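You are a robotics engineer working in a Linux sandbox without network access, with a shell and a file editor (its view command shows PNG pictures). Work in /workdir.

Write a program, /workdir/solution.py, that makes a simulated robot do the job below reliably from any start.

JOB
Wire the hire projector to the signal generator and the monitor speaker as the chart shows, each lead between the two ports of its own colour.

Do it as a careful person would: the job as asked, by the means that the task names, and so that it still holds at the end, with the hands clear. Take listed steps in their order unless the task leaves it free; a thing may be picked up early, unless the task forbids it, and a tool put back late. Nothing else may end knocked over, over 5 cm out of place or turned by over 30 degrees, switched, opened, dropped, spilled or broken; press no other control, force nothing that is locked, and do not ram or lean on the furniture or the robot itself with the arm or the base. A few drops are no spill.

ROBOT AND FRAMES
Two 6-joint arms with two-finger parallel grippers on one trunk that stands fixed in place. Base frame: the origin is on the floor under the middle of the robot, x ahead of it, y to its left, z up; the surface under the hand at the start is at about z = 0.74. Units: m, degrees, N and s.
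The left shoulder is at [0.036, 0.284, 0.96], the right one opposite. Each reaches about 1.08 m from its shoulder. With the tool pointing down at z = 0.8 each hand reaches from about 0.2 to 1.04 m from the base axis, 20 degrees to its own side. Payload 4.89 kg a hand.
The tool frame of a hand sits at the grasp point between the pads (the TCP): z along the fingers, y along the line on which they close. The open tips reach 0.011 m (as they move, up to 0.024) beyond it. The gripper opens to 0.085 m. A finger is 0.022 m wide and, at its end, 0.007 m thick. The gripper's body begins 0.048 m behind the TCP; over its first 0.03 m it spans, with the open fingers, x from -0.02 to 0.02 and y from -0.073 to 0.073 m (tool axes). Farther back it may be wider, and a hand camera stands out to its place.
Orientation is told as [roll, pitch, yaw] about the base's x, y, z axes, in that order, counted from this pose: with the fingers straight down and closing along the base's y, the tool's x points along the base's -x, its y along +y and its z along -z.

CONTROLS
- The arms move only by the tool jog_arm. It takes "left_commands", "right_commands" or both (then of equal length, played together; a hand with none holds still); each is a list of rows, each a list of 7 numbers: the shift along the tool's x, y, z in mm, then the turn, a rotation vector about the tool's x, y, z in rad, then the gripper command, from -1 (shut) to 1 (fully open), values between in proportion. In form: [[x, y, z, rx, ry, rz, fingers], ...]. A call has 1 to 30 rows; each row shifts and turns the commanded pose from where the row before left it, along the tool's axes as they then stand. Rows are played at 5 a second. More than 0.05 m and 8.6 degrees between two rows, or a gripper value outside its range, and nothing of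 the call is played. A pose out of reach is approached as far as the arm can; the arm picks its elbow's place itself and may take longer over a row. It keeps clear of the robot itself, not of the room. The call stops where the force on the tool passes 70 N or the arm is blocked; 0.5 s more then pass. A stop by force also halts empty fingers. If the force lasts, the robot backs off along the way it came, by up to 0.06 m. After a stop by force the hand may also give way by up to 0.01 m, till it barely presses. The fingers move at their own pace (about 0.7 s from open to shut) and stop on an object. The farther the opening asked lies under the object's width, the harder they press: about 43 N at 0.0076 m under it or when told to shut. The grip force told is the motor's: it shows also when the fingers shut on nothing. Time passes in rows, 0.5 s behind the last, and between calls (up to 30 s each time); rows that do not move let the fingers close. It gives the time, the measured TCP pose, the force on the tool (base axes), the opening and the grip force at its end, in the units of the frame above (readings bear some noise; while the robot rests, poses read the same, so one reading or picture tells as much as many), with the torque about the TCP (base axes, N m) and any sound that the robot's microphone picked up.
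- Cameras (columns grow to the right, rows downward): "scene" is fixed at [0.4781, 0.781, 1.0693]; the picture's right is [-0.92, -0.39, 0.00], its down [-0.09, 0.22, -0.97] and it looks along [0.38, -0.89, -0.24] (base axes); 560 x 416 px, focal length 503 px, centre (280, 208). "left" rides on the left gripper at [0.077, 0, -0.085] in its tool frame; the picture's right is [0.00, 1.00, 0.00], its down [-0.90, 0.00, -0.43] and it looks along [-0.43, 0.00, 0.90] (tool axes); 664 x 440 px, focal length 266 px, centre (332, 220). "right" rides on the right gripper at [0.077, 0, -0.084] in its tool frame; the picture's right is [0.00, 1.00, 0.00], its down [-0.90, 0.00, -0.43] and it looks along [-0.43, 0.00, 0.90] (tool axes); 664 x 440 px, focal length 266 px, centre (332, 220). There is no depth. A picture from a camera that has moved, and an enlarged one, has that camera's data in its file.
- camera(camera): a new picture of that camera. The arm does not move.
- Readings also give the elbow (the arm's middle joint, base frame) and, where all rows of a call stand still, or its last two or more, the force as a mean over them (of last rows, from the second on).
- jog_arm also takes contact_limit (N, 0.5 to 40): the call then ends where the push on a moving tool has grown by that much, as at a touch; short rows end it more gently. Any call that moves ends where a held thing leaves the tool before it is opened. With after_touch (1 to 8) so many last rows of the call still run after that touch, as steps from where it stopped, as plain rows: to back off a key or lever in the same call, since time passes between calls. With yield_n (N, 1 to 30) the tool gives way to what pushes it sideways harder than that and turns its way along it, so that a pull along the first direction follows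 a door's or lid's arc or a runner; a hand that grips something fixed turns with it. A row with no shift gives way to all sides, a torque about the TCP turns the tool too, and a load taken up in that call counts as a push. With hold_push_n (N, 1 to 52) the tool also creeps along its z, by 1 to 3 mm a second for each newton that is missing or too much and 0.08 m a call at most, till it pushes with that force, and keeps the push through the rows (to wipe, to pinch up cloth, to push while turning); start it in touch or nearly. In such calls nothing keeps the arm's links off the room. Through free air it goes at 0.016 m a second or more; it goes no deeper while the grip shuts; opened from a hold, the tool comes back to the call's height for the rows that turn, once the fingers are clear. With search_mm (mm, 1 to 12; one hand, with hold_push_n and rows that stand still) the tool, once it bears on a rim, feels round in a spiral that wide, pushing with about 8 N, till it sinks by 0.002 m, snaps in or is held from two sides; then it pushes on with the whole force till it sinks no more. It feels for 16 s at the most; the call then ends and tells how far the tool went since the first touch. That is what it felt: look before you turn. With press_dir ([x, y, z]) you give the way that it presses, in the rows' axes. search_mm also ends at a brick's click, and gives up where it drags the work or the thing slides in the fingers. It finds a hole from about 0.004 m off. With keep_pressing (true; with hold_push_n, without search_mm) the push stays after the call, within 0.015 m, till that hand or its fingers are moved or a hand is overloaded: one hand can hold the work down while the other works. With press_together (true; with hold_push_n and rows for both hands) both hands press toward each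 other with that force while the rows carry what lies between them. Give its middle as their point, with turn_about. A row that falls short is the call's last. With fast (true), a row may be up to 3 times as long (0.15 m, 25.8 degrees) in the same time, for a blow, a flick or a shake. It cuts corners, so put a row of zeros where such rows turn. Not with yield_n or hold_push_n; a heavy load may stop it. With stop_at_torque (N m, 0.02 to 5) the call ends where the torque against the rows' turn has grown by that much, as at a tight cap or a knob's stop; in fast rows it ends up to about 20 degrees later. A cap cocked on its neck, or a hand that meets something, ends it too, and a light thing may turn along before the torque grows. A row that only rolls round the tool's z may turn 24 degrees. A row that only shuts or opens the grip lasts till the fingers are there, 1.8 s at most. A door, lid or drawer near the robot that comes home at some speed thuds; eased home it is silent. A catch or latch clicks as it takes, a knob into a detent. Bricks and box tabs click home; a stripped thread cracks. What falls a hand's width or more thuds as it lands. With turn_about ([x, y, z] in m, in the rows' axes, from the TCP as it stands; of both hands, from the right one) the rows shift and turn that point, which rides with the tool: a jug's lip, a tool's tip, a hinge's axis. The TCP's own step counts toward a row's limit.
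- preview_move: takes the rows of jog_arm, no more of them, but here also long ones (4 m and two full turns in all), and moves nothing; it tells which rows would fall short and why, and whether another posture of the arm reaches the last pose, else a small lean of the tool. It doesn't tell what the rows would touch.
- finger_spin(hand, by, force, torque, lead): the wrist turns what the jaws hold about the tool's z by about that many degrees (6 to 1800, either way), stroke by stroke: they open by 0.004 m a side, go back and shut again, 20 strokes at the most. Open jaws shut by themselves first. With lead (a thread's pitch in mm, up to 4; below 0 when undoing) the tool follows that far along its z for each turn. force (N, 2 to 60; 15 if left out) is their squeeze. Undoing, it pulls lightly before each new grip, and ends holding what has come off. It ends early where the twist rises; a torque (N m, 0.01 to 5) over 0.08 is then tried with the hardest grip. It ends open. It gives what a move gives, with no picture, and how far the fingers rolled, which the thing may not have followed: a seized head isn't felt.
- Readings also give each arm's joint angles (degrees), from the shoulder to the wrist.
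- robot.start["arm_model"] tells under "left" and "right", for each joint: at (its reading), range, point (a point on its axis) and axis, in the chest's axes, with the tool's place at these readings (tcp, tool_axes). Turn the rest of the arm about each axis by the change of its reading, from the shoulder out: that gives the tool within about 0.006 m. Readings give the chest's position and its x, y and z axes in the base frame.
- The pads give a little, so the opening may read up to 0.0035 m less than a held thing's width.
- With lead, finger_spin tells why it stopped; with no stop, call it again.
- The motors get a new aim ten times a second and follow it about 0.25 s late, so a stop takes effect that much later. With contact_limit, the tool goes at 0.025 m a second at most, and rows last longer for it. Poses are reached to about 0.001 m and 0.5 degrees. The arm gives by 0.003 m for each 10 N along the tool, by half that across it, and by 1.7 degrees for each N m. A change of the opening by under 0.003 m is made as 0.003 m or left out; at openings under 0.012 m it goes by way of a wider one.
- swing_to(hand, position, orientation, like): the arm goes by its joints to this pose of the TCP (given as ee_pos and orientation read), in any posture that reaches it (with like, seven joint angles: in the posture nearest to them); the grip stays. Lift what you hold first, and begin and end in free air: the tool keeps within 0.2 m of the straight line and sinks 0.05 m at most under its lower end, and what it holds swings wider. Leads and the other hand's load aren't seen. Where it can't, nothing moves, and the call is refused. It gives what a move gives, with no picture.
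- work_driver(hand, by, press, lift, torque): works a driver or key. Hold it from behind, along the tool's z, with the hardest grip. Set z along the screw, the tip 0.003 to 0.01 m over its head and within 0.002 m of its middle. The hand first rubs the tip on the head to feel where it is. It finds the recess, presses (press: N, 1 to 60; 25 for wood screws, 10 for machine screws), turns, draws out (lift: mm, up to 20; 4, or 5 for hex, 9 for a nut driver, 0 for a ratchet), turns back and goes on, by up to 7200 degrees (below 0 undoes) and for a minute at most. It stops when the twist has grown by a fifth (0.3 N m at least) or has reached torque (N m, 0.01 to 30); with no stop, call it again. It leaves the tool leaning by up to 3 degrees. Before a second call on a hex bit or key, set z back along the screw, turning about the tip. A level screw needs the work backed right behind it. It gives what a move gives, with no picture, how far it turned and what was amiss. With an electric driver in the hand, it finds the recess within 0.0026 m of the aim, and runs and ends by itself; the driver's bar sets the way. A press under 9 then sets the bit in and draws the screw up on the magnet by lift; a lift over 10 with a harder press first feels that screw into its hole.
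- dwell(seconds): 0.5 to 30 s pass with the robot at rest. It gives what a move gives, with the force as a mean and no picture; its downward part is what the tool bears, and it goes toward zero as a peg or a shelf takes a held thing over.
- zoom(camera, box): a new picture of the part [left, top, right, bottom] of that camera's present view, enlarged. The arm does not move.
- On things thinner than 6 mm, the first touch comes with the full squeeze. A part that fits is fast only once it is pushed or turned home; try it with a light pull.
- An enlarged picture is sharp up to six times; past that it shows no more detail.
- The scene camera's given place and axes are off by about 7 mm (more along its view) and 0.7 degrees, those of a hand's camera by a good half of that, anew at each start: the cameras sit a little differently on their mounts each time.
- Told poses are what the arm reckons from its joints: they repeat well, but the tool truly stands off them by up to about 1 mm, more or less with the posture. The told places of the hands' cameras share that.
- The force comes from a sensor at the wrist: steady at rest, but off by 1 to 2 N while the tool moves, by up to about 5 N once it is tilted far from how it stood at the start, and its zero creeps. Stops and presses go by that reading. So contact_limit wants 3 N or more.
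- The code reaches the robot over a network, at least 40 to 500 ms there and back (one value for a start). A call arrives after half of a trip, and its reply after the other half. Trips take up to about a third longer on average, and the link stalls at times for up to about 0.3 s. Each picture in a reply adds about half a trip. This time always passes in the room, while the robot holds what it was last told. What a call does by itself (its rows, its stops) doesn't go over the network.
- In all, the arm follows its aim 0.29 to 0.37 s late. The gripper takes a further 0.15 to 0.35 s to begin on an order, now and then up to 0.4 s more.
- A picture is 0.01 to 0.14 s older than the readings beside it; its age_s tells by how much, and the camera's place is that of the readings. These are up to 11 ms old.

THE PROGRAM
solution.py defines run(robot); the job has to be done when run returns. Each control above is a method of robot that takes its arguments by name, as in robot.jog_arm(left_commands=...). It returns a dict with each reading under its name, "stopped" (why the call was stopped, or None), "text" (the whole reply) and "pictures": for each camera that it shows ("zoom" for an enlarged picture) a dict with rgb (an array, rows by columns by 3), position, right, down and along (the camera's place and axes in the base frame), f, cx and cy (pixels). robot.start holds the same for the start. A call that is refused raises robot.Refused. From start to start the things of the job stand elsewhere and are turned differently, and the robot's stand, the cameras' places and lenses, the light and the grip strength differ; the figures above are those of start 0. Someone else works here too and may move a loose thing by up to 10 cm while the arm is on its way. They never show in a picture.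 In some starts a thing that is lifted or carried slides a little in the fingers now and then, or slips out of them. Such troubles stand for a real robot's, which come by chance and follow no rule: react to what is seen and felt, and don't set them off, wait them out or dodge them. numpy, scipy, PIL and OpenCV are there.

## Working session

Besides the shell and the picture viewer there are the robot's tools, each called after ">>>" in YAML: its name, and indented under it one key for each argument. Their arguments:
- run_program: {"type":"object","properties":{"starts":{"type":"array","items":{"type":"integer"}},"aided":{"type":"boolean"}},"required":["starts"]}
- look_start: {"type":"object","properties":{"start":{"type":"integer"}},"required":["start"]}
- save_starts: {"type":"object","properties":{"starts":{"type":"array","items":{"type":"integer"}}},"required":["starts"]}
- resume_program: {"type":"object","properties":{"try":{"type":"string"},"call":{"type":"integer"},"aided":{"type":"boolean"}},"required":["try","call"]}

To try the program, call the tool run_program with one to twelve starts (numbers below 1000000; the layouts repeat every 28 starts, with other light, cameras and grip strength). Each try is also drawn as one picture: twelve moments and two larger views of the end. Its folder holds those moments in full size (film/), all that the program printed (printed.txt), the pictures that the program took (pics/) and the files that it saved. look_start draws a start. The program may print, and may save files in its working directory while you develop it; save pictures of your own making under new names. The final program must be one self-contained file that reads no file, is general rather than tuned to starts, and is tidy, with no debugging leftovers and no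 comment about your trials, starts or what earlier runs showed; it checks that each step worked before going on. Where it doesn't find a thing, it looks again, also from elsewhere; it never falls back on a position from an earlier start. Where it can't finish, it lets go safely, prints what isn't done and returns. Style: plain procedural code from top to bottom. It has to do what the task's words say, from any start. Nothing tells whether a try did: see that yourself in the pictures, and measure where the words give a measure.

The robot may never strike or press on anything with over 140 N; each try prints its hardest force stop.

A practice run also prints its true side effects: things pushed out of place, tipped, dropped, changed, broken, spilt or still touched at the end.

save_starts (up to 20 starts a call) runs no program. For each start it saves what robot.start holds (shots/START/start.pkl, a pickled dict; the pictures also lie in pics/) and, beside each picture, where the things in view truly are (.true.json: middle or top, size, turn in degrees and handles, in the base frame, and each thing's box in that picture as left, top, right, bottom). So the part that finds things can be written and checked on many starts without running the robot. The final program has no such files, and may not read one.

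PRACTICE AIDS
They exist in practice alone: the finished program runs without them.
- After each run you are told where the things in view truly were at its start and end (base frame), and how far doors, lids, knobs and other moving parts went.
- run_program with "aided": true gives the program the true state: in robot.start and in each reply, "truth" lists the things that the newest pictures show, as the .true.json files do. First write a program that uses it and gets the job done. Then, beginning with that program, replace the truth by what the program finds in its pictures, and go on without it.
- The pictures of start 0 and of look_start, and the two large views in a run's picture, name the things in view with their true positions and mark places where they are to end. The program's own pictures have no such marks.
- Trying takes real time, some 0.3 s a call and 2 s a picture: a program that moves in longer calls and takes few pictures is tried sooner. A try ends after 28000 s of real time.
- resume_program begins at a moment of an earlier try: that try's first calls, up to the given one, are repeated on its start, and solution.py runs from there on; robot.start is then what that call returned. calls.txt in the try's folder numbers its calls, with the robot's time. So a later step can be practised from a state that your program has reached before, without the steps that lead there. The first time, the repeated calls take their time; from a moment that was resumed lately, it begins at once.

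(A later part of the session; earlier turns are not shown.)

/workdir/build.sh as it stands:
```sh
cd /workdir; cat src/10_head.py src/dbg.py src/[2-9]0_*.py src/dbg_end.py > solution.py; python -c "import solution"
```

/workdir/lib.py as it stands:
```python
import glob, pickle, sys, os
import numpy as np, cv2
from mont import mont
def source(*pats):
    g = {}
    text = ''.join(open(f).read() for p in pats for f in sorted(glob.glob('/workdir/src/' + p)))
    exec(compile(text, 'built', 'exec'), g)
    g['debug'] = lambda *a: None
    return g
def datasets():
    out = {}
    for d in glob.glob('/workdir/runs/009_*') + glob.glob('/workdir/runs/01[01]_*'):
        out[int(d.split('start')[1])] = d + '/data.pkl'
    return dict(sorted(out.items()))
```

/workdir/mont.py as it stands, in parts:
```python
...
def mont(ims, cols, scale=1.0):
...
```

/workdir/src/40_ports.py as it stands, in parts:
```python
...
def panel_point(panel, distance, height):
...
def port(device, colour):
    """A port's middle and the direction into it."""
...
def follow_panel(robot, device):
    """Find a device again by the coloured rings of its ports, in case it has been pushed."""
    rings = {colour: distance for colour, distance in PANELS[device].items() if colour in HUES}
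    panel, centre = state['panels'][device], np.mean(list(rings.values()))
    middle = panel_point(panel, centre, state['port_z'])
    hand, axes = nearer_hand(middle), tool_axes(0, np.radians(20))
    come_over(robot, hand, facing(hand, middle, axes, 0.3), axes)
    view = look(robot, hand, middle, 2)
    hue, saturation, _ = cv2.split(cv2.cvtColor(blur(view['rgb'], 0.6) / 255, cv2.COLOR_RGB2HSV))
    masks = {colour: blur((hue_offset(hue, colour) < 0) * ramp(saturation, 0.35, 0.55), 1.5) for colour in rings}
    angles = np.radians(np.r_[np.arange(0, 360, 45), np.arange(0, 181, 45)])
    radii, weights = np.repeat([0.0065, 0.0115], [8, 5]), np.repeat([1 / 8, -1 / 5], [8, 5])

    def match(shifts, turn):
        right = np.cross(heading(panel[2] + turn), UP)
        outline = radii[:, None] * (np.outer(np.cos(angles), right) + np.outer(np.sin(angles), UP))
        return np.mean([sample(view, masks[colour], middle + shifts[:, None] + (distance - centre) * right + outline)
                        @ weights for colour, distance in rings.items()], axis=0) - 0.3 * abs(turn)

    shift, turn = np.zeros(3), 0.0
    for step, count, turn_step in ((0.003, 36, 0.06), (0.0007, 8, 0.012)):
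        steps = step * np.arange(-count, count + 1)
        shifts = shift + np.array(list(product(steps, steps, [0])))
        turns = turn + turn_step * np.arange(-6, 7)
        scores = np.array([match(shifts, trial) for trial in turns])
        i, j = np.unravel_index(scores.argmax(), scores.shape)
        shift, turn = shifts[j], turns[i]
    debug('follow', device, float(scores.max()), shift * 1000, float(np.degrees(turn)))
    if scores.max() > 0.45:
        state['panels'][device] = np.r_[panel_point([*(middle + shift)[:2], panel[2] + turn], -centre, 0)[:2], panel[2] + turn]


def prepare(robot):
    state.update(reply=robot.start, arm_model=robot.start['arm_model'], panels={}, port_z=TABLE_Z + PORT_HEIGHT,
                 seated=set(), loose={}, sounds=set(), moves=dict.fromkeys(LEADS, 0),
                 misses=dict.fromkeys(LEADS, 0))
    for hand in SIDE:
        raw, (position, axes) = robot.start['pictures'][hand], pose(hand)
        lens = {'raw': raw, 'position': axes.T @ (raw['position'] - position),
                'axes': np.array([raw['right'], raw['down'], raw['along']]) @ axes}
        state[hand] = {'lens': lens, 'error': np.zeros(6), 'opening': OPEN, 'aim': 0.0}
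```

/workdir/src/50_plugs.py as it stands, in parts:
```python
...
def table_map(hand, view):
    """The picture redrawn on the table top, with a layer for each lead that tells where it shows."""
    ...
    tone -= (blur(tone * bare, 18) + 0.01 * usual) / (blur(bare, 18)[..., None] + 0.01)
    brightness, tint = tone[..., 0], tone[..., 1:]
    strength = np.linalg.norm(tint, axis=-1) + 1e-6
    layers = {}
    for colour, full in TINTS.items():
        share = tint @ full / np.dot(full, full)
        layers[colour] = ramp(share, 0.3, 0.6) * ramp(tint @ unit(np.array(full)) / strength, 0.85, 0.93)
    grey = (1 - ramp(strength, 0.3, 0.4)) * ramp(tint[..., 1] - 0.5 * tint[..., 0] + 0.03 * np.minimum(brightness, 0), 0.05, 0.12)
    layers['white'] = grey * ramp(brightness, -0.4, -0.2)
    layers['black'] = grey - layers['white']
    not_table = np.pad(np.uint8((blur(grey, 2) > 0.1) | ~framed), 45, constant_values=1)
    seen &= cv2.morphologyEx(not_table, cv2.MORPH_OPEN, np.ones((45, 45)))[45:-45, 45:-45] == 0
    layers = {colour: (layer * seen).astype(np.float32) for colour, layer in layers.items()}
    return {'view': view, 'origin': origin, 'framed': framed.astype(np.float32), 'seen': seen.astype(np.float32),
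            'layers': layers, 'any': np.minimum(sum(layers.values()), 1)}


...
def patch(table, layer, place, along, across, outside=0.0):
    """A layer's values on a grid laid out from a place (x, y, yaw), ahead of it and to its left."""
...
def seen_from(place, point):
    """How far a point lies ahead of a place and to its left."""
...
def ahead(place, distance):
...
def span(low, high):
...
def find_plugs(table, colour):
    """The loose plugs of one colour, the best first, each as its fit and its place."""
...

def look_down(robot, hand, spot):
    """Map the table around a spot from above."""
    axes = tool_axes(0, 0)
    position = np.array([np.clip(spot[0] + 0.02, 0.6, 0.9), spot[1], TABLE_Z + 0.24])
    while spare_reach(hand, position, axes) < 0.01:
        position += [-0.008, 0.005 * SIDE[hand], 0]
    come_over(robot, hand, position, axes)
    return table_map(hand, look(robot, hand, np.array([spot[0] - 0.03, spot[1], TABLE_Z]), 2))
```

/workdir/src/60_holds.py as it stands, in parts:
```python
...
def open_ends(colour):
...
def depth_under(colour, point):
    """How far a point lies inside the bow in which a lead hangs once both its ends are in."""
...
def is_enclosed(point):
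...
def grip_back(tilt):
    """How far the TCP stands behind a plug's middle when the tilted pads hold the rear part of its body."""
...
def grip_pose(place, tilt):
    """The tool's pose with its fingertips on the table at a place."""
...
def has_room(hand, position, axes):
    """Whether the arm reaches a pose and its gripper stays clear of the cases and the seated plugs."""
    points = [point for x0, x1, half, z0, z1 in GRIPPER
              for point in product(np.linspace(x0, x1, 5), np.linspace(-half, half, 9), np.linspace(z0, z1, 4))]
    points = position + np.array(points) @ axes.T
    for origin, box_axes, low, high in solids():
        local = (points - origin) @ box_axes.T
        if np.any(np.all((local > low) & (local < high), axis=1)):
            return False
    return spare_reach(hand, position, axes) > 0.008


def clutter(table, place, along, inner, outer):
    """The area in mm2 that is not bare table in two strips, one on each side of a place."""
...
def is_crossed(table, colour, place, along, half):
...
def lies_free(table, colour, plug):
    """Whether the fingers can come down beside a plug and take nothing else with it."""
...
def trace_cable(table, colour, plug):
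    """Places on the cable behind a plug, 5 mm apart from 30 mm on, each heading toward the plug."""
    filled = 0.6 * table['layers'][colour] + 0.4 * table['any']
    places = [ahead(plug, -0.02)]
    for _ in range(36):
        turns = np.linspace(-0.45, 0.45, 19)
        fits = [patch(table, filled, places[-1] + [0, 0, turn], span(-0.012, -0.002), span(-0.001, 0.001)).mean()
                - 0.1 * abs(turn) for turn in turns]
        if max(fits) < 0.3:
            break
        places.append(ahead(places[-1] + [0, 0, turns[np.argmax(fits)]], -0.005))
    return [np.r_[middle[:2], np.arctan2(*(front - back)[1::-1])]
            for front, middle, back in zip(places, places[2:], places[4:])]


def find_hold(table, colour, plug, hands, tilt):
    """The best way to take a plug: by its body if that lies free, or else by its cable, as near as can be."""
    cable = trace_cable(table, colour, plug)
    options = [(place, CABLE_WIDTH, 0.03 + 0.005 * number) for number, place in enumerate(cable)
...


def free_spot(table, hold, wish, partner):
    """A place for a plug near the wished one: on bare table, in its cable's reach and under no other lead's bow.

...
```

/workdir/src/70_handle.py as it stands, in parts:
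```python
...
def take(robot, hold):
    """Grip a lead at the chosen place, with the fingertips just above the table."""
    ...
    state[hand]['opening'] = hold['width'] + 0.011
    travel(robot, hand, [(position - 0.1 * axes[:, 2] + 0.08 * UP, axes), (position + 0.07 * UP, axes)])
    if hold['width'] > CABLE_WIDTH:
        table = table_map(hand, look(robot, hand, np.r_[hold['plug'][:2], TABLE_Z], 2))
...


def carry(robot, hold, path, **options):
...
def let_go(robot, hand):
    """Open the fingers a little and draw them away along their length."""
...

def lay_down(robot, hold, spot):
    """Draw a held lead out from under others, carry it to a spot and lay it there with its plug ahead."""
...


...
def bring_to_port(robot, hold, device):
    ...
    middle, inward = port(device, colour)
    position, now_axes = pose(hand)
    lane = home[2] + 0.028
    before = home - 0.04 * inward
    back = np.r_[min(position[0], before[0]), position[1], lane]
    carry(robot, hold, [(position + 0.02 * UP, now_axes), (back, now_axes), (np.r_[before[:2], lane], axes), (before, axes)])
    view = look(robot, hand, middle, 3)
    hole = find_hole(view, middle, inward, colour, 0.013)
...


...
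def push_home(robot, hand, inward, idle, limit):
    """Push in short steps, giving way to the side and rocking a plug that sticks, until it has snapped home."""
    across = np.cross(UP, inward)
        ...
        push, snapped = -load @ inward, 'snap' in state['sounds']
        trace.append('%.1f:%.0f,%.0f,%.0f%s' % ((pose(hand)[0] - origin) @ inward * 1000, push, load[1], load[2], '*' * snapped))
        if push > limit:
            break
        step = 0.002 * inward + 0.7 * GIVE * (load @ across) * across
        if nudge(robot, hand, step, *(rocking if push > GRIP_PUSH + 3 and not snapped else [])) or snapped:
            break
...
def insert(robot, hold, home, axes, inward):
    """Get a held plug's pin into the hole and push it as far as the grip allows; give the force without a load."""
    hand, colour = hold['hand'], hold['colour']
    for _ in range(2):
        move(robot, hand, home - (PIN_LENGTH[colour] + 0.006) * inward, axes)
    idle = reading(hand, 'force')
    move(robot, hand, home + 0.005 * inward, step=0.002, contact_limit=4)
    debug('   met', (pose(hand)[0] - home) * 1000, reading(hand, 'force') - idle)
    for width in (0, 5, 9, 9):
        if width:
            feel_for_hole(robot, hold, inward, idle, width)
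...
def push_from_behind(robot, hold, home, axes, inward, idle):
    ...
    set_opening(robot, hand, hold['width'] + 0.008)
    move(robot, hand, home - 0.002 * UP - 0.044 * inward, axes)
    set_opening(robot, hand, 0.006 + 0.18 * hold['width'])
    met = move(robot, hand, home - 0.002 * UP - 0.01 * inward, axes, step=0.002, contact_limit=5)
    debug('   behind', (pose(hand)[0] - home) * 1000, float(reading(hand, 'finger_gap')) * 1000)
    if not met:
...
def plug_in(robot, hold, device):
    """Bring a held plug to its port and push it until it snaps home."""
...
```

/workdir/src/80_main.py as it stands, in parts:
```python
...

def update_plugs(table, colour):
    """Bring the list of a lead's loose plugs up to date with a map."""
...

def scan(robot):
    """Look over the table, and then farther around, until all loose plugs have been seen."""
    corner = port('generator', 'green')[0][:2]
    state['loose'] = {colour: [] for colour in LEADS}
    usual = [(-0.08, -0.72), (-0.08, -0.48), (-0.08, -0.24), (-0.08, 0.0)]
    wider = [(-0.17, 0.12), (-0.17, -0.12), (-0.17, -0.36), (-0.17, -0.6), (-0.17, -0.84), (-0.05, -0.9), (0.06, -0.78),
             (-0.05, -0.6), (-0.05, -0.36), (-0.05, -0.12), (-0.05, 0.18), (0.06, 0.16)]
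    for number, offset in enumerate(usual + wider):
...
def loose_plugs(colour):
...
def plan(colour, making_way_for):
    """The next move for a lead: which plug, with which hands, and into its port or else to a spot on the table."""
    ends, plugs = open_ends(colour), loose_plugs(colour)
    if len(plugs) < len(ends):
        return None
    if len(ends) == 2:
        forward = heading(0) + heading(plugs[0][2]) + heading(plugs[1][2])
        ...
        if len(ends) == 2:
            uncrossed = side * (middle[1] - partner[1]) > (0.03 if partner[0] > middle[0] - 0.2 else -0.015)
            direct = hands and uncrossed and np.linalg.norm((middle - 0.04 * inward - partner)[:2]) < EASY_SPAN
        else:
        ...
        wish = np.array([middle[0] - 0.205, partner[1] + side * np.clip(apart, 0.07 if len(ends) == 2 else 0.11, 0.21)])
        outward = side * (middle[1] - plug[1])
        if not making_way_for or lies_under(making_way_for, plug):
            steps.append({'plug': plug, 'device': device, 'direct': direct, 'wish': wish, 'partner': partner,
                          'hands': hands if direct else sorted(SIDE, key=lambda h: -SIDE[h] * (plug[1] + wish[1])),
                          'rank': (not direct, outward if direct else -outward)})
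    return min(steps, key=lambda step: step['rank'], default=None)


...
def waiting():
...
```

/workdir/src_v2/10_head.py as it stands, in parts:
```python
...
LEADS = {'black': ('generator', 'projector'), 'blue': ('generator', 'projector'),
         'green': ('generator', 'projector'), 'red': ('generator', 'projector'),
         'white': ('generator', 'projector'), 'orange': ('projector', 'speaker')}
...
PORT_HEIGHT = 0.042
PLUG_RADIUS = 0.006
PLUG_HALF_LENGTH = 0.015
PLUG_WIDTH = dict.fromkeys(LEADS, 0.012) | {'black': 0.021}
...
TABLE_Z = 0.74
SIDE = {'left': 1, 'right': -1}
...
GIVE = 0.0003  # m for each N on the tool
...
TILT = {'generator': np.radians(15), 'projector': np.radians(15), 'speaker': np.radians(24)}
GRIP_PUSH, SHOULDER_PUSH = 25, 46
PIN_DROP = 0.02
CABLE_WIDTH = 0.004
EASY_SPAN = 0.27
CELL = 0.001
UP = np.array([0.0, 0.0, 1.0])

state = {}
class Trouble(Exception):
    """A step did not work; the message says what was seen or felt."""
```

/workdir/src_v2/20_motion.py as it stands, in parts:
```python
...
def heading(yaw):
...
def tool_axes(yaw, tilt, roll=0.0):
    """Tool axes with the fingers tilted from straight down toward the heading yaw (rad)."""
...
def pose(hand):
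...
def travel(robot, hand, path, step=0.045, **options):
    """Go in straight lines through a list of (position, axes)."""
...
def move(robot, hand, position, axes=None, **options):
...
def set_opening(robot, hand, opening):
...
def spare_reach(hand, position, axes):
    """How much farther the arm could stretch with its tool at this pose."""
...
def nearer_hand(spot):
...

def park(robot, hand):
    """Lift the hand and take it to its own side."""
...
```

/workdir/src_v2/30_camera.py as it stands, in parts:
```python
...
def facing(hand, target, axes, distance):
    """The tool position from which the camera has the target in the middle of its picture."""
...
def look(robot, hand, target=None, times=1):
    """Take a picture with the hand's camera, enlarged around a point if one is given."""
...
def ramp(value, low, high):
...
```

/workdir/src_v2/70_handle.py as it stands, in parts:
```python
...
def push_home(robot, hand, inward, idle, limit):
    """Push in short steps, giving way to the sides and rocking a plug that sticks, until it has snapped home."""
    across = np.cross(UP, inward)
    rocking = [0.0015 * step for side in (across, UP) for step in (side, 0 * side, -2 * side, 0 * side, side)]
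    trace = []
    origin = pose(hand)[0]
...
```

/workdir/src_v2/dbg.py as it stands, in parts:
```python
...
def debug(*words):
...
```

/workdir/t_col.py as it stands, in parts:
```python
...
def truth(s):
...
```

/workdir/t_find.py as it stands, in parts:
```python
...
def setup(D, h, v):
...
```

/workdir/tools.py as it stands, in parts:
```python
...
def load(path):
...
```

View /workdir/v/a.png

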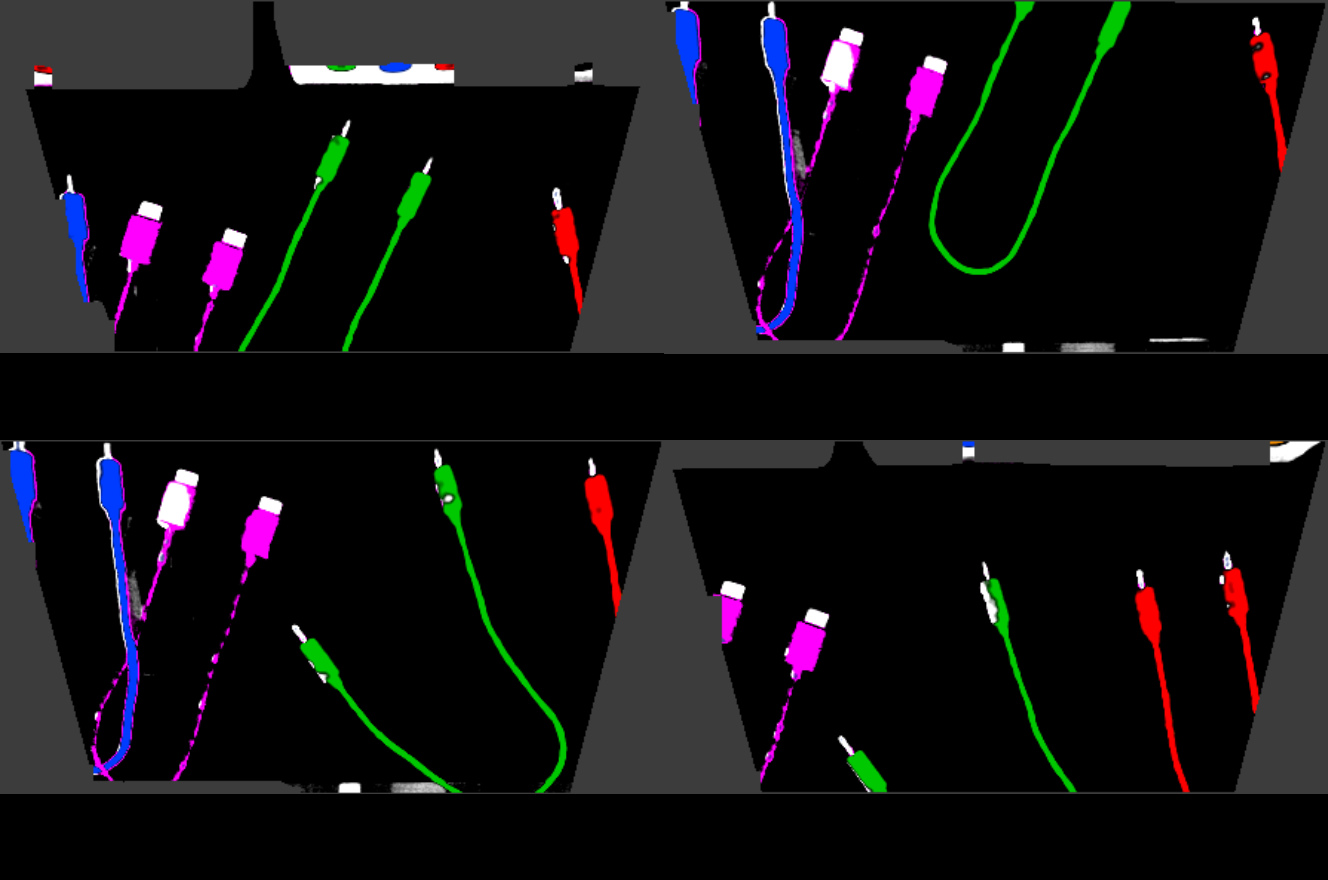

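```bash
cd /workdir; cat > ed.py <<'E'
def sub(f, a, b):
    s = open('src/' + f).read(); assert s.count(a) == 1, (f, a, s.count(a)); open('src/' + f, 'w').write(s.replace(a, b))
def func(f, name, text):
    """replace the top-level function called name"""
    s = open('src/' + f).read(); a = s.index('def %s(' % name)
    import re
    m = re.search(r'\n\n\n+(?=\S)|\n(?=# -----)', s[a:]); b = a + m.start() if m else len(s.rstrip('\n'))
    open('src/' + f, 'w').write(s[:a] + text.strip('\n') + s[b:])
E
python - <<'E'
from ed import *
# ---- constants
sub('10_head.py', "PLUG_RADIUS = 0.006\n", "CABLE_LENGTH = 0.37\nPLUG_RADIUS = 0.006\n")
sub('10_head.py', "PIN_DROP = 0.02\n", "SAFE_Z = TABLE_Z + 0.245  # at this height the fingers pass over all the cases\nPIN_DROP = 0.02\n")
sub('10_head.py', "EASY_SPAN = 0.27\n", "EASY_SPAN = 0.27\nSTIFF_LENGTH = 0.08  # held farther from its plug than this, a cable only drags the plug along\n")
# ---- transit
s = open('src/20_motion.py').read()
s = s[:s.index('def park(')] + '''def go(robot, hand, position, axes):
    """Take the empty hand straight up, over the cases and straight down to a pose."""
    now, now_axes = pose(hand)
    if np.linalg.norm(position - now) > 0.002:
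        path = [(np.r_[now[:2], max(now[2], SAFE_Z)], now_axes), (np.r_[position[:2], max(position[2], SAFE_Z)], axes)]
        stopped = travel(robot, hand, path + [(position, axes)])
        if stopped:
            raise Trouble('the %s hand was stopped on its way: %s' % (hand, stopped))


def park(robot, hand):
    go(robot, hand, np.array([0.55, SIDE[hand] * 0.5, TABLE_Z + 0.3]), tool_axes(0, 0))


def come_over(robot, hand, position, axes):
    """Park the other hand, then bring this one to a pose."""
    park(robot, 'left' if hand == 'right' else 'right')
    go(robot, hand, position, axes)


'''
open('src/20_motion.py', 'w').write(s)
# ---- follow_panel: near the known place first
sub('40_ports.py', """    shift, turn = np.zeros(3), 0.0
    for step, count, turn_step in ((0.003, 36, 0.06), (0.0007, 8, 0.012)):
        steps = step * np.arange(-count, count + 1)
        shifts = shift + np.array(list(product(steps, steps, [0])))
        turns = turn + turn_step * np.arange(-6, 7)
        scores = np.array([match(shifts, trial) for trial in turns])
        i, j = np.unravel_index(scores.argmax(), scores.shape)
        shift, turn = shifts[j], turns[i]
    debug('follow', device, float(scores.max()), shift * 1000, float(np.degrees(turn)))
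    if scores.max() > 0.45:
        state['panels'][device] = np.r_[panel_point([*(middle + shift)[:2], panel[2] + turn], -centre, 0)[:2], panel[2] + turn]
""", """    for reach in (0.015, 0.11):
        shift, turn = np.zeros(3), 0.0
        for steps, turn_step in ((np.arange(-reach, reach, 0.003), 0.06), (0.0007 * np.arange(-8, 9), 0.012)):
            shifts = shift + np.array(list(product(steps, steps, [0])))
            turns = turn + turn_step * np.arange(-6, 7)
            scores = np.array([match(shifts, trial) for trial in turns])
            i, j = np.unravel_index(scores.argmax(), scores.shape)
            shift, turn = shifts[j], turns[i]
        debug('follow', device, float(scores.max()), shift * 1000, float(np.degrees(turn)))
        if scores.max() > 0.5:
            yaw = panel[2] + turn
            state['panels'][device] = np.r_[panel_point([*(middle + shift)[:2], yaw], -centre, 0)[:2], yaw]
            return
""")
sub('40_ports.py', "facing(hand, middle, axes, 0.3), axes)", "facing(hand, middle, axes, 0.33), axes)")
sub('40_ports.py', "loose={}, sounds=set(), moves=dict.fromkeys(LEADS, 0),\n                 misses=dict.fromkeys(LEADS, 0))",
    "loose={colour: [] for colour in LEADS}, sought=set(), sounds=set(),\n                 moves=dict.fromkeys(LEADS, 0), misses=dict.fromkeys(LEADS, 0))")
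# ---- glare, wide look
sub('50_plugs.py', """    layers['white'] = grey * ramp(brightness, -0.4, -0.2)
    layers['black'] = grey - layers['white']
""", """    pale = grey * ramp(brightness, -0.4, -0.2)
    glare = cv2.morphologyEx(np.uint8(pale > 0.5), cv2.MORPH_OPEN, cv2.getStructuringElement(cv2.MORPH_ELLIPSE, (17, 17)))
    layers['white'] = pale * (1 - cv2.dilate(glare, np.ones((3, 3))))
    layers['black'] = grey - layers['white']
""")
func('50_plugs.py', 'look_down', '''
def look_down(robot, hand, spot, times=2):
    """Map the table around a spot from above."""
    axes = tool_axes(0, 0)
    position = np.array([np.clip(spot[0] + 0.02, 0.6, 0.9), spot[1], SAFE_Z])
    while spare_reach(hand, position, axes) < 0.01:
        position += [-0.008, 0.005 * SIDE[hand], 0]
    come_over(robot, hand, position, axes)
    return table_map(hand, look(robot, hand, np.array([spot[0] - 0.03, spot[1], TABLE_Z]), times))
''')
# ---- holds
sub('60_holds.py', '''        if np.any(np.all((local > low) & (local < high), axis=1)):
            return False
    return spare_reach(hand, position, axes) > 0.008
''', '''        if np.any(np.all((local < high) & (local > [*low[:2], -1]), axis=1)):
            return False
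    return spare_reach(hand, position, axes) > 0.008 and spare_reach(hand, np.r_[position[:2], SAFE_Z], axes) > -0.02
''')
sub('60_holds.py', "    filled = 0.6 * table['layers'][colour] + 0.4 * table['any']\n    places = [ahead(plug, -0.02)]\n    for _ in range(36):",
    "    filled = 0.6 * table['layers'][colour] + 0.4 * table['any'] + 0.35 * (table['framed'] - table['seen'])\n    places = [ahead(plug, -0.02)]\n    for _ in range(42):")
func('60_holds.py', 'find_hold', '''
def shows_cable(table, colour, place, length):
    return patch(table, table['layers'][colour], place, span(-length / 2, length / 2), span(-0.002, 0.002)).max(1)


def find_hold(table, colour, plug, hands, tilt):
    """The best way to take a plug: by its body if that lies free, or else by its cable, as near as can be."""
    cable = trace_cable(table, colour, plug)
    options = [(place, CABLE_WIDTH, 0.03 + 0.005 * number) for number, place in enumerate(cable)
               if number > 1 and not is_enclosed(place) and shows_cable(table, colour, place, 0.02).mean() > 0.5
               and clutter(table, place, (-0.013, 0.013), 0.005, 0.015) < 15
               and not is_crossed(table, colour, place, (-0.013, 0.013), 0.005)]
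    if lies_free(table, colour, plug):
        covered = any(shows_cable(table, colour, place, 0.006).min() < 0.3 for place in cable[:24] if is_enclosed(place))
        body = (ahead(plug, -grip_back(tilt)), PLUG_WIDTH[colour], grip_back(tilt))
        options.insert(sum(behind < STIFF_LENGTH for *_, behind in options) if covered else 0, body)
    holds = []
    for place, width, behind in options:
        ways = product((False, True), (0, tilt) if width == CABLE_WIDTH else (tilt,), hands)
        for backward, lean, hand in ways:
            grip = np.r_[place[:2], (place[2] + np.pi * (1 + backward)) % (2 * np.pi) - np.pi]
            if abs(grip[2]) < np.radians(75 if backward else 140) and has_room(hand, *grip_pose(grip, lean)):
                holds.append({'hand': hand, 'colour': colour, 'plug': plug, 'place': grip, 'tilt': lean,
                              'width': width, 'behind': behind, 'backward': backward})
                break
    return holds[3 * max(state['misses'][colour] - 1, 0) % len(holds)] if holds else None
''')
func('60_holds.py', 'free_spot', '''
def laying_place(hold, spot):
    """The place of the hand that lays a plug at a spot; held from the front, the plug is left lying crosswise."""
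    if not hold['backward']:
        return ahead(spot, -hold['behind'])
    if hold['behind'] > STIFF_LENGTH:
        return np.r_[ahead(spot, -hold['behind'])[:2], hold['place'][2]]
    return ahead(np.r_[spot[:2], -np.copysign(np.radians(100), spot[2])], hold['behind'])


def free_spot(table, hold, wish, partner):
    """A place for a plug near the wished one: on bare table, in its cable's reach and under no other lead's bow.

    It heads away from the lead's other end, so that the cable doesn't spring when it is let go.
    """
    colour, hand = hold['colour'], hold['hand']
    taken = table['any'] - 0.7 * table['layers'][colour] + 1 - table['seen']
    bows = [other for number, other in enumerate(LEADS) if number < list(LEADS).index(colour) or not open_ends(other)]
    front = state['panels']['projector'][0]
    along, across = span(-0.035, 0.035)[::2], span(-0.03, 0.03)[::2]
    spots = []
    for x, y in product(np.arange(front - 0.225, front - 0.035, 0.01), wish[1] + np.arange(-0.12, 0.121, 0.01)):
        dragged = np.arctan2(hold['plug'][1] - y, max(hold['plug'][0] - x, 0.02))
        spot = np.array([x, y, dragged if hold['behind'] > STIFF_LENGTH else np.clip(5 * (y - partner[1]), -0.8, 0.8)])
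        place = laying_place(hold, spot)
        cost = patch(table, taken, spot, along, across, 1.0).sum() / 8
        cost += patch(table, taken, (x, y, 0), along, span(*sorted([0, wish[1] - y]))[::2], 1.0).sum() / 16
        cost += patch(table, taken, place, along / 3, across / 2, 1.0).sum() / 24
        cost += 100 * np.linalg.norm(spot[:2] - wish[:2]) + 5000 * max(front - 0.275 - place[0], 0)
        cost += 1000 * max([0] + [depth_under(other, ahead(spot, 0.035)) for other in bows])
        cost += 500 * max(np.linalg.norm(ahead(spot, -0.025)[:2] - partner[:2]) - EASY_SPAN + 0.02, 0)
        if len(open_ends(colour)) == 2:
            cost += 500 * max(0.05 - (y - partner[1]) * np.sign(wish[1] - partner[1]), 0)
        elif np.linalg.norm(place[:2] - partner[:2]) > CABLE_LENGTH - hold['behind'] - 0.06:
            continue
        spots.append((cost, spot))
    for cost, spot in sorted(spots, key=lambda pair: pair[0]):
        if has_room(hand, *grip_pose(ahead(laying_place(hold, spot), 0.03), hold['tilt'])):
            debug('   spot', spot, 'wish', wish, float(cost))
            return spot
    raise Trouble('there is no room to lay the %s plug' % colour)
''')
# ---- handling
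sub('70_handle.py', "    travel(robot, hand, [(position - 0.1 * axes[:, 2] + 0.08 * UP, axes), (position + 0.07 * UP, axes)])\n",
    "    come_over(robot, hand, position + 0.07 * UP, axes)\n")
func('70_handle.py', 'lay_down', '''
def way_out(hand, height):
    """The start of a path that lifts a held lead to a height and takes it back from the cases."""
    position, axes = pose(hand)
    clear = state['panels']['projector'][0] - 0.065 - 0.035 * abs(axes[0, 1])
    return [(position + 0.02 * UP, axes), (np.r_[min(position[0], clear), position[1], height], axes)]


def lay_down(robot, hold, spot):
    """Draw a held lead out from under others, carry it to a spot and lay it there."""
    hand = hold['hand']
    position, axes = pose(hand)
    by_cable = hold['width'] == CABLE_WIDTH
    draw = (-1 if hold['backward'] else 1) * (by_cable and hold['behind'] < STIFF_LENGTH)
    if draw:
        position = position - draw * 0.05 * heading(hold['place'][2]) + 0.003 * UP
        carry(robot, hold, [(position, axes)], contact_limit=5)
    place = laying_place(hold, spot)
    goal, goal_axes = grip_pose(place, hold['tilt'])
    goal[2] = hold['height'] + 0.001
    lift = 0.07 if is_enclosed(position) else 0.035
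    path = [(goal + draw * 0.03 * heading(place[2]) + lift * UP, goal_axes), (goal + 0.008 * UP, goal_axes)]
    careful = {'contact_limit': 5} if by_cable or is_enclosed(position) else {}
    carry(robot, hold, way_out(hand, goal[2] + lift) + path, **careful)
    move(robot, hand, goal, step=0.002, contact_limit=3)
    let_go(robot, hand)
''')
sub('70_handle.py', """    position, now_axes = pose(hand)
    lane = home[2] + 0.028
    before = home - 0.04 * inward
    back = np.r_[min(position[0], before[0]), position[1], lane]
    carry(robot, hold, [(position + 0.02 * UP, now_axes), (back, now_axes), (np.r_[before[:2], lane], axes), (before, axes)])
""", """    before = home - 0.04 * inward
    carry(robot, hold, way_out(hand, home[2] + 0.028) + [(before + 0.028 * UP, axes), (before, axes)])
""")
sub('70_handle.py', '''giving way to the side and rocking a plug that sticks, until it has snapped home."""''',
  '''giving way to the sides and rocking a plug that sticks, until it has snapped home.

    Fingers that ride up have lost their hold on the plug, so that ends the push too.
    """''')
sub('70_handle.py', "        if push > limit:\n            break\n        step = 0.002 * inward + 0.7 * GIVE * (load @ across) * across\n",
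    "        if push > limit or pose(hand)[0][2] > origin[2] + 0.00005 * limit:\n            break\n        step = 0.002 * inward + 0.7 * GIVE * (load + push * inward)\n")
sub('70_handle.py', "'%.1f:%.0f,%.0f,%.0f%s' % ((pose(hand)[0] - origin) @ inward * 1000, push,", "'%.1f^%.1f:%.0f,%.0f,%.0f%s' % ((pose(hand)[0] - origin) @ inward * 1000, (pose(hand)[0] - origin)[2] * 1000, push,")
sub('70_handle.py', """    move(robot, hand, home - 0.002 * UP - 0.044 * inward, axes)
    set_opening(robot, hand, 0.006 + 0.18 * hold['width'])
    met = move(robot, hand, home - 0.002 * UP - 0.01 * inward, axes, step=0.002, contact_limit=5)
""", """    for _ in range(2):
        move(robot, hand, home - 0.0015 * UP - 0.044 * inward, axes)
        debug('      at', (pose(hand)[0] - home) * 1000)
    set_opening(robot, hand, 0.006 + 0.18 * hold['width'])
    debug('      at', (pose(hand)[0] - home) * 1000)
    met = move(robot, hand, pose(hand)[0] + 0.034 * inward, step=0.002, contact_limit=5)
""")
# ---- the job
func('80_main.py', 'scan', '''
def scan(robot, colours):
    """Look over the table, and then farther around, until the loose plugs of some leads have all been seen."""
    corner = port('generator', 'green')[0][:2]
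    usual = [(-0.08, -0.72), (-0.08, -0.48), (-0.08, -0.24), (-0.08, 0.0)]
    wider = [(-0.17, 0.12), (-0.17, -0.12), (-0.17, -0.36), (-0.17, -0.6), (-0.17, -0.84), (-0.05, -0.9), (0.06, -0.78),
             (-0.05, -0.6), (-0.05, -0.36), (-0.05, -0.12), (-0.05, 0.18), (0.06, 0.16)]
    for number, offset in enumerate(usual + wider):
        least = 0.6 if number < len(usual) else 0.5
        if all(sum(score > least for score, _ in state['loose'][colour]) >= len(open_ends(colour)) for colour in colours):
            break
        look_for_plugs(robot, nearer_hand(corner + offset), corner + offset)
    state['sought'].update(colours)
    debug('scan', number, colours, {c: [np.r_[s, p].round(2).tolist() for s, p in state['loose'][c]] for c in colours})
''')
func('80_main.py', 'update_plugs', '''
def look_for_plugs(robot, hand, spot):
    """Map the table around a spot and bring the lists of loose plugs up to date with it."""
    table = look_down(robot, hand, spot)
    for colour in filter(open_ends, LEADS):
        found = find_plugs(table, colour)
        unseen = [(score, plug) for score, plug in state['loose'][colour]
                  if patch(table, table['seen'], plug, span(-0.04, 0.03), span(-0.015, 0.015)).min() < 0.5
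                  and all(np.linalg.norm(seen_from(other, plug)) > 0.03 for _, other in found)]
        state['loose'][colour] = sorted(found + unseen, key=lambda pair: -pair[0])
    return table
''')
sub('80_main.py', '''    """The next move for a lead: which plug, with which hands, and into its port or else to a spot on the table."""
    ends, plugs = open_ends(colour), loose_plugs(colour)
    if len(plugs) < len(ends):
        return None
''', '''    """The moves open to a lead, the best first: which plug, with which hands, and into its port or else to a spot."""
    ends, plugs = open_ends(colour), loose_plugs(colour)
    if len(plugs) < len(ends):
        return []
''')
sub('80_main.py', """            uncrossed = side * (middle[1] - partner[1]) > (0.03 if partner[0] > middle[0] - 0.2 else -0.015)
            direct = hands and uncrossed and""", """            spread = side * (middle[1] - partner[1]) > (0.1 if partner[0] > middle[0] - 0.2 else -0.015)
            direct = hands and spread and""")
sub('80_main.py', """        outward = side * (middle[1] - plug[1])
""", """        if plug[0] > middle[0]:
            wish[1] = plug[1] + np.copysign(0.02, plug[1] - middle[1])
""")
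sub('80_main.py', """'rank': (not direct, outward if direct else -outward)})
    return min(steps, key=lambda step: step['rank'], default=None)
""", """'rank': (not direct, side * (plug[1] - middle[1]))})
    return sorted(steps, key=lambda step: step['rank'])
""")
func('80_main.py', 'advance', '''
def find_step(robot, colour, making_way_for, choice):
    """Look at the plug that is to be moved next; give the move and the way to hold the plug, or None."""
    table = looked = None
    for looks in range(5):
        if len(loose_plugs(colour)) < len(open_ends(colour)) and colour not in state['sought']:
            scan(robot, [colour])
            looked = None
        steps = plan(colour, making_way_for)
        if choice >= len(steps) or looks == 4:
            return None
        step = steps[choice]
        if looked is not None and np.linalg.norm(looked - step['plug'][:2]) < 0.04:
            break
        looked = step['plug'][:2]
        table = look_for_plugs(robot, step['hands'][0], looked)
    wanted = colour, step['plug'], step['hands'], TILT[step['device']]
    hold = find_hold(table, *wanted) or find_hold(look_down(robot, step['hands'][0], looked - [0.15, 0], 1.4), *wanted)
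    debug('step', colour, making_way_for, choice, (step['plug'], step['device'], bool(step['direct'])), hold and (hold['hand'], hold['width'], hold['behind'], hold['backward']))
    return hold and (step, hold)


def advance(robot, colour, making_way_for=None):
    """Make one move with a lead, on its own way or out of another's; tell whether there was one to make."""
    found = find_step(robot, colour, making_way_for, 0) or find_step(robot, colour, making_way_for, 1)
    if not found:
        return False
    step, hold = found
    state['moves'][colour] += 1
    state['misses'][colour] += 1
    state['sought'].clear()
    state['loose'][colour] = [pair for pair in state['loose'][colour] if pair[1] is not step['plug']]
    if step['direct'] and hold['width'] > CABLE_WIDTH and not hold['backward']:
        take(robot, hold)
        plug_in(robot, hold, step['device'])
    else:
        table = look_down(robot, hold['hand'], step['wish'] + [0.02, 0], 1.6)
        spot = free_spot(table, hold, step['wish'], step['partner'])
        take(robot, hold)
        lay_down(robot, hold, spot)
        state['loose'][colour].insert(0, (0.6, spot))
        look_for_plugs(robot, hold['hand'], spot[:2] + [0.04, 0])
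    state['misses'][colour] = 0
    if 'pop' in state['sounds']:
        raise Trouble('a plug was heard to pop out')
    return True
''')
sub('80_main.py', """        scan(robot)
        try:
""", """        try:
            state['loose'] = {colour: [] for colour in LEADS}
            scan(robot, waiting())
""")
E
sh build.sh; python t_one.py 018_start42:33 018_start42:35 | grep -e black -e white; python t_find.py 2 | tail -3 | cut -c1-300; sed -n '/^def plan/,/^def find_step/p' src/80_main.py
```

```text
black [(array([ 0.759,  0.141, -0.328]), np.float64(0.84)), (array([ 0.776,  0.197, -0.277]), np.float64(0.79))]
white []
black [(array([ 0.777,  0.197, -0.28 ]), np.float64(0.83)), (array([ 0.758,  0.141, -0.332]), np.float64(0.8))]
white []
bad 2 [(33, 5, 'white', np.float32(0.71), array([ 0.743, -0.277, -0.392])), (54, 3, 'green', np.float32(0.56), array([ 0.749,  0.072, -3.21 ]))]
miss []
low [(47, 'orange', np.float32(0.52)), (32, 'green', np.float32(0.55)), (34, 'white', np.float32(0.63)), (35, 'black', np.float32(0.63)), (33, 'orange', np.float32(0.65)), (42, 'orange', np.float32(0.66)), (42, 'red', np.float32(0.67)), (46, 'white', np.float32(0.67)), (42, 'orange', np.float32(0.68
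def plan(colour, making_way_for):
    """The moves open to a lead, the best first: which plug, with which hands, and into its port or else to a spot."""
    ends, plugs = open_ends(colour), loose_plugs(colour)
    if len(plugs) < len(ends):
        return []
    if len(ends) == 2:
        forward = heading(0) + heading(plugs[0][2]) + heading(plugs[1][2])
        plugs.sort(key=lambda plug: -plug[:2] @ np.cross(UP, forward)[:2])
        partners = [ahead(plug, -0.025) for plug in plugs[::-1]]
    else:
        middle, inward = port(next(device for device in LEADS[colour] if device not in ends), colour)
        partners = [middle - 0.04 * inward]
    steps = []
    for plug, device, partner in zip(plugs, ends, partners):
        middle, inward = port(device, colour)
        side = 1 if device == LEADS[colour][0] else -1
        hands = [hand for hand in sorted(SIDE, key=lambda h: -SIDE[h] * (plug[1] + middle[1]))
                 if spare_reach(hand, *seat_pose(device, colour)) > 0.015
                 and spare_reach(hand, *grip_pose(plug, TILT[device])) > 0.012]
        if len(ends) == 2:
            spread = side * (middle[1] - partner[1]) > (0.1 if partner[0] > middle[0] - 0.2 else -0.015)
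            direct = hands and spread and np.linalg.norm((middle - 0.04 * inward - partner)[:2]) < EASY_SPAN
        else:
            direct = hands and not making_way_for
        apart = side * ((plug if direct or making_way_for else middle)[1] - partner[1])
        wish = np.array([middle[0] - 0.205, partner[1] + side * np.clip(apart, 0.07 if len(ends) == 2 else 0.11, 0.21)])
        if plug[0] > middle[0]:
            wish[1] = plug[1] + np.copysign(0.02, plug[1] - middle[1])
        if not making_way_for or lies_under(making_way_for, plug):
            steps.append({'plug': plug, 'device': device, 'direct': direct, 'wish': wish, 'partner': partner,
                          'hands': hands if direct else sorted(SIDE, key=lambda h: -SIDE[h] * (plug[1] + wish[1])),
                          'rank': (not direct, side * (plug[1] - middle[1]))})
    return sorted(steps, key=lambda step: step['rank'])


def find_step(robot, colour, making_way_for, choice):
```

```bash
cd /workdir; python - <<'E'
from ed import *
sub('60_holds.py', """        body = (ahead(plug, -grip_back(tilt)), PLUG_WIDTH[colour], grip_back(tilt))
        options.insert(sum(behind < STIFF_LENGTH for *_, behind in options) if covered else 0, body)
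""", """        body = (ahead(plug, -grip_back(tilt)), PLUG_WIDTH[colour], grip_back(tilt))
        options.insert(len(options) if covered else 0, body)
""")
E
sh build.sh; cat t_find.py | head -30
```

```text
from lib import *
import time
from t_col import truth
G = source('[1-5]0_*.py'); globals().update(G)
def setup(D, h, v):
    state.clear(); state.update(left=D['left'], right=D['right'], seated=set(), panels={**D['right']['panels'], **D['left']['panels'], 'speaker': D['right']['panels']['speaker']}, port_z=D[h]['port_z'])
    R = tool_axes(0, 0); p = v['position'] - R @ D[h]['lens']['position']
    state['reply'] = {h + '_ee_pos': p, h + '_orientation': [0, 0, 0], h + '_finger_gap': 0.085}
PAL = dict(green=(0, 200, 0), blue=(255, 60, 0), red=(0, 0, 255), black=(255, 0, 255), white=(255, 255, 255), orange=(0, 150, 255))
def draw(T):
    im = sum(T['layers'][c][..., None] * np.array(PAL[c]) for c in PAL) + (1 - T['seen'])[..., None] * 60
    return np.clip(im, 0, 255).astype(np.uint8)[::-1, ::-1].copy()
if __name__ == '__main__':
    good, bad, miss, ims = [], [], [], []
    t0 = time.time(); n = 0
    for s, f in datasets().items():
        D = pickle.load(open(f, 'rb')); tr = truth(s)
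        for i, (h, k, v) in enumerate(D['views']):
            if k != int(sys.argv[1]): continue
            setup(D, h, v); T = table_map(h, v); n += 1
            if s in (32, 42, 54) and i // 2 in (1, 3): ims.append(draw(T))
            for c in LEADS:
                ps = [p for _, p in find_plugs(T, c)]; used = set()
                for p in ps:
                    sc = plug_fit(T, c, p)
                    if c == 'orange': good.append((s, c, sc, 0, 0, 0)); continue
                    m = [(j, t) for j, t in enumerate(tr) if t[0] == c and np.linalg.norm(t[1][:2] - p[:2]) < 0.008]
                    if m:
                        j, t = m[0]; used.add(j); e = heading(t[2]); d = np.r_[p[:2], 0.746] - t[1]
                        good.append((s, c, sc, d @ e * 1000 + 1, d @ np.cross(UP, e) * 1000, (np.degrees(p[2] - t[2]) + 180) % 360 - 180))
```

```bash
cd /workdir; cat > t_g.py <<'E'
from t_find import *
from mont import mont
D = pickle.load(open(datasets()[33], 'rb')); h, k, v = D['views'][5]; setup(D, h, v); T = table_map(h, v)
print([t for t in truth(33) if t[0] == 'white'], find_plugs(T, 'white'))
cv2.imwrite('v/a.png', mont([cv2.resize(draw(T), (664, 440)), v['rgb'][::-1, ::-1, ::-1].copy()], 2, 1))
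E
python t_g.py
```

```text
[('white', array([ 0.781, -0.228,  0.746]), np.float64(-0.4188790204786391)), ('white', array([ 0.756, -0.283,  0.746]), np.float64(-0.4188790204786391))] [(np.float64(0.7680761218070984), array([ 0.77938516, -0.22864568, -0.42417943])), (np.float64(0.709017276763916), array([ 0.74290245, -0.27681572, -0.39201559]))]
```

View /workdir/v/a.png

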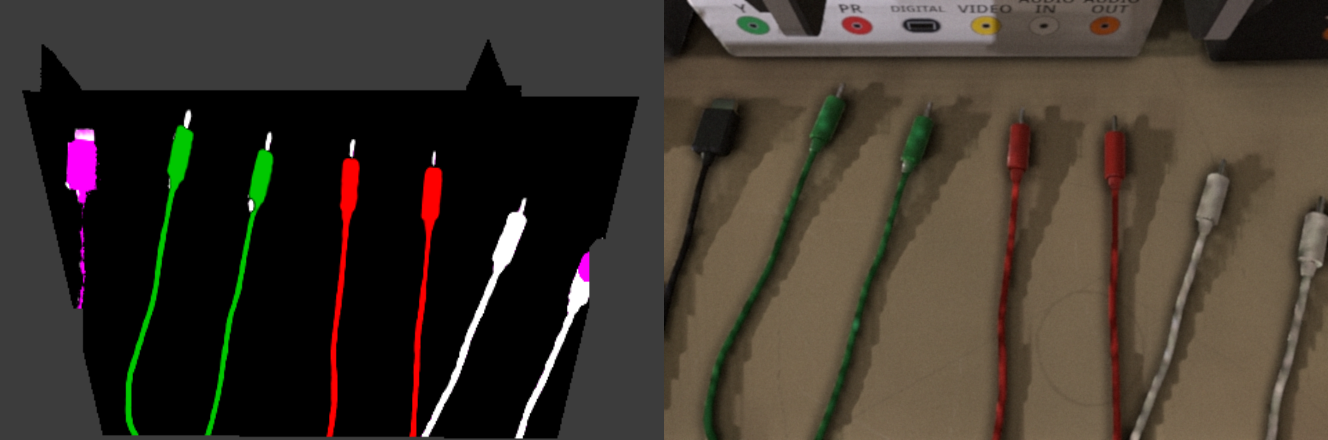

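```bash
cd /workdir; python - <<'E'
from ed import *
sub('50_plugs.py', """    pale = grey * ramp(brightness, -0.4, -0.2)
    glare = cv2.morphologyEx(np.uint8(pale > 0.5), cv2.MORPH_OPEN, cv2.getStructuringElement(cv2.MORPH_ELLIPSE, (17, 17)))
    layers['white'] = pale * (1 - cv2.dilate(glare, np.ones((3, 3))))
    layers['black'] = grey - layers['white']
""", """    layers['white'] = grey * ramp(brightness, -0.4, -0.2)
    wider_than_white_plugs = cv2.getStructuringElement(cv2.MORPH_ELLIPSE, (19, 19))
    glare = cv2.morphologyEx(np.uint8(layers['white'] * seen > 0.4), cv2.MORPH_OPEN, wider_than_white_plugs)
    layers['black'] = np.where(glare, grey, grey - layers['white'])
""")
E
sh build.sh; python t_one.py 018_start42:33 018_start42:35 | grep -e black -e white; python t_find.py 2 | tail -3 | head -2 | cut -c1-300
```

```text
black [(array([ 0.759,  0.141, -0.328]), np.float64(0.84))]
white []
black [(array([ 0.758,  0.141, -0.332]), np.float64(0.8)), (array([ 0.777,  0.197, -0.281]), np.float64(0.7))]
white []
bad 1 [(54, 3, 'green', np.float32(0.56), array([ 0.749,  0.072, -3.21 ]))]
miss []
```

```bash
cd /workdir; sed -i 's/MORPH_ELLIPSE, (19, 19)/MORPH_ELLIPSE, (17, 17)/' src/50_plugs.py; sh build.sh; python t_one.py 018_start42:33 018_start42:35 | grep -e black -e white; python t_find.py 2 | tail -3 | head -2 | cut -c1-300
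```

```text
black [(array([ 0.759,  0.141, -0.328]), np.float64(0.84)), (array([ 0.776,  0.197, -0.277]), np.float64(0.74))]
white []
black [(array([ 0.758,  0.141, -0.332]), np.float64(0.8)), (array([ 0.777,  0.196, -0.282]), np.float64(0.79))]
white []
bad 1 [(54, 3, 'green', np.float32(0.56), array([ 0.749,  0.072, -3.21 ]))]
miss []
```

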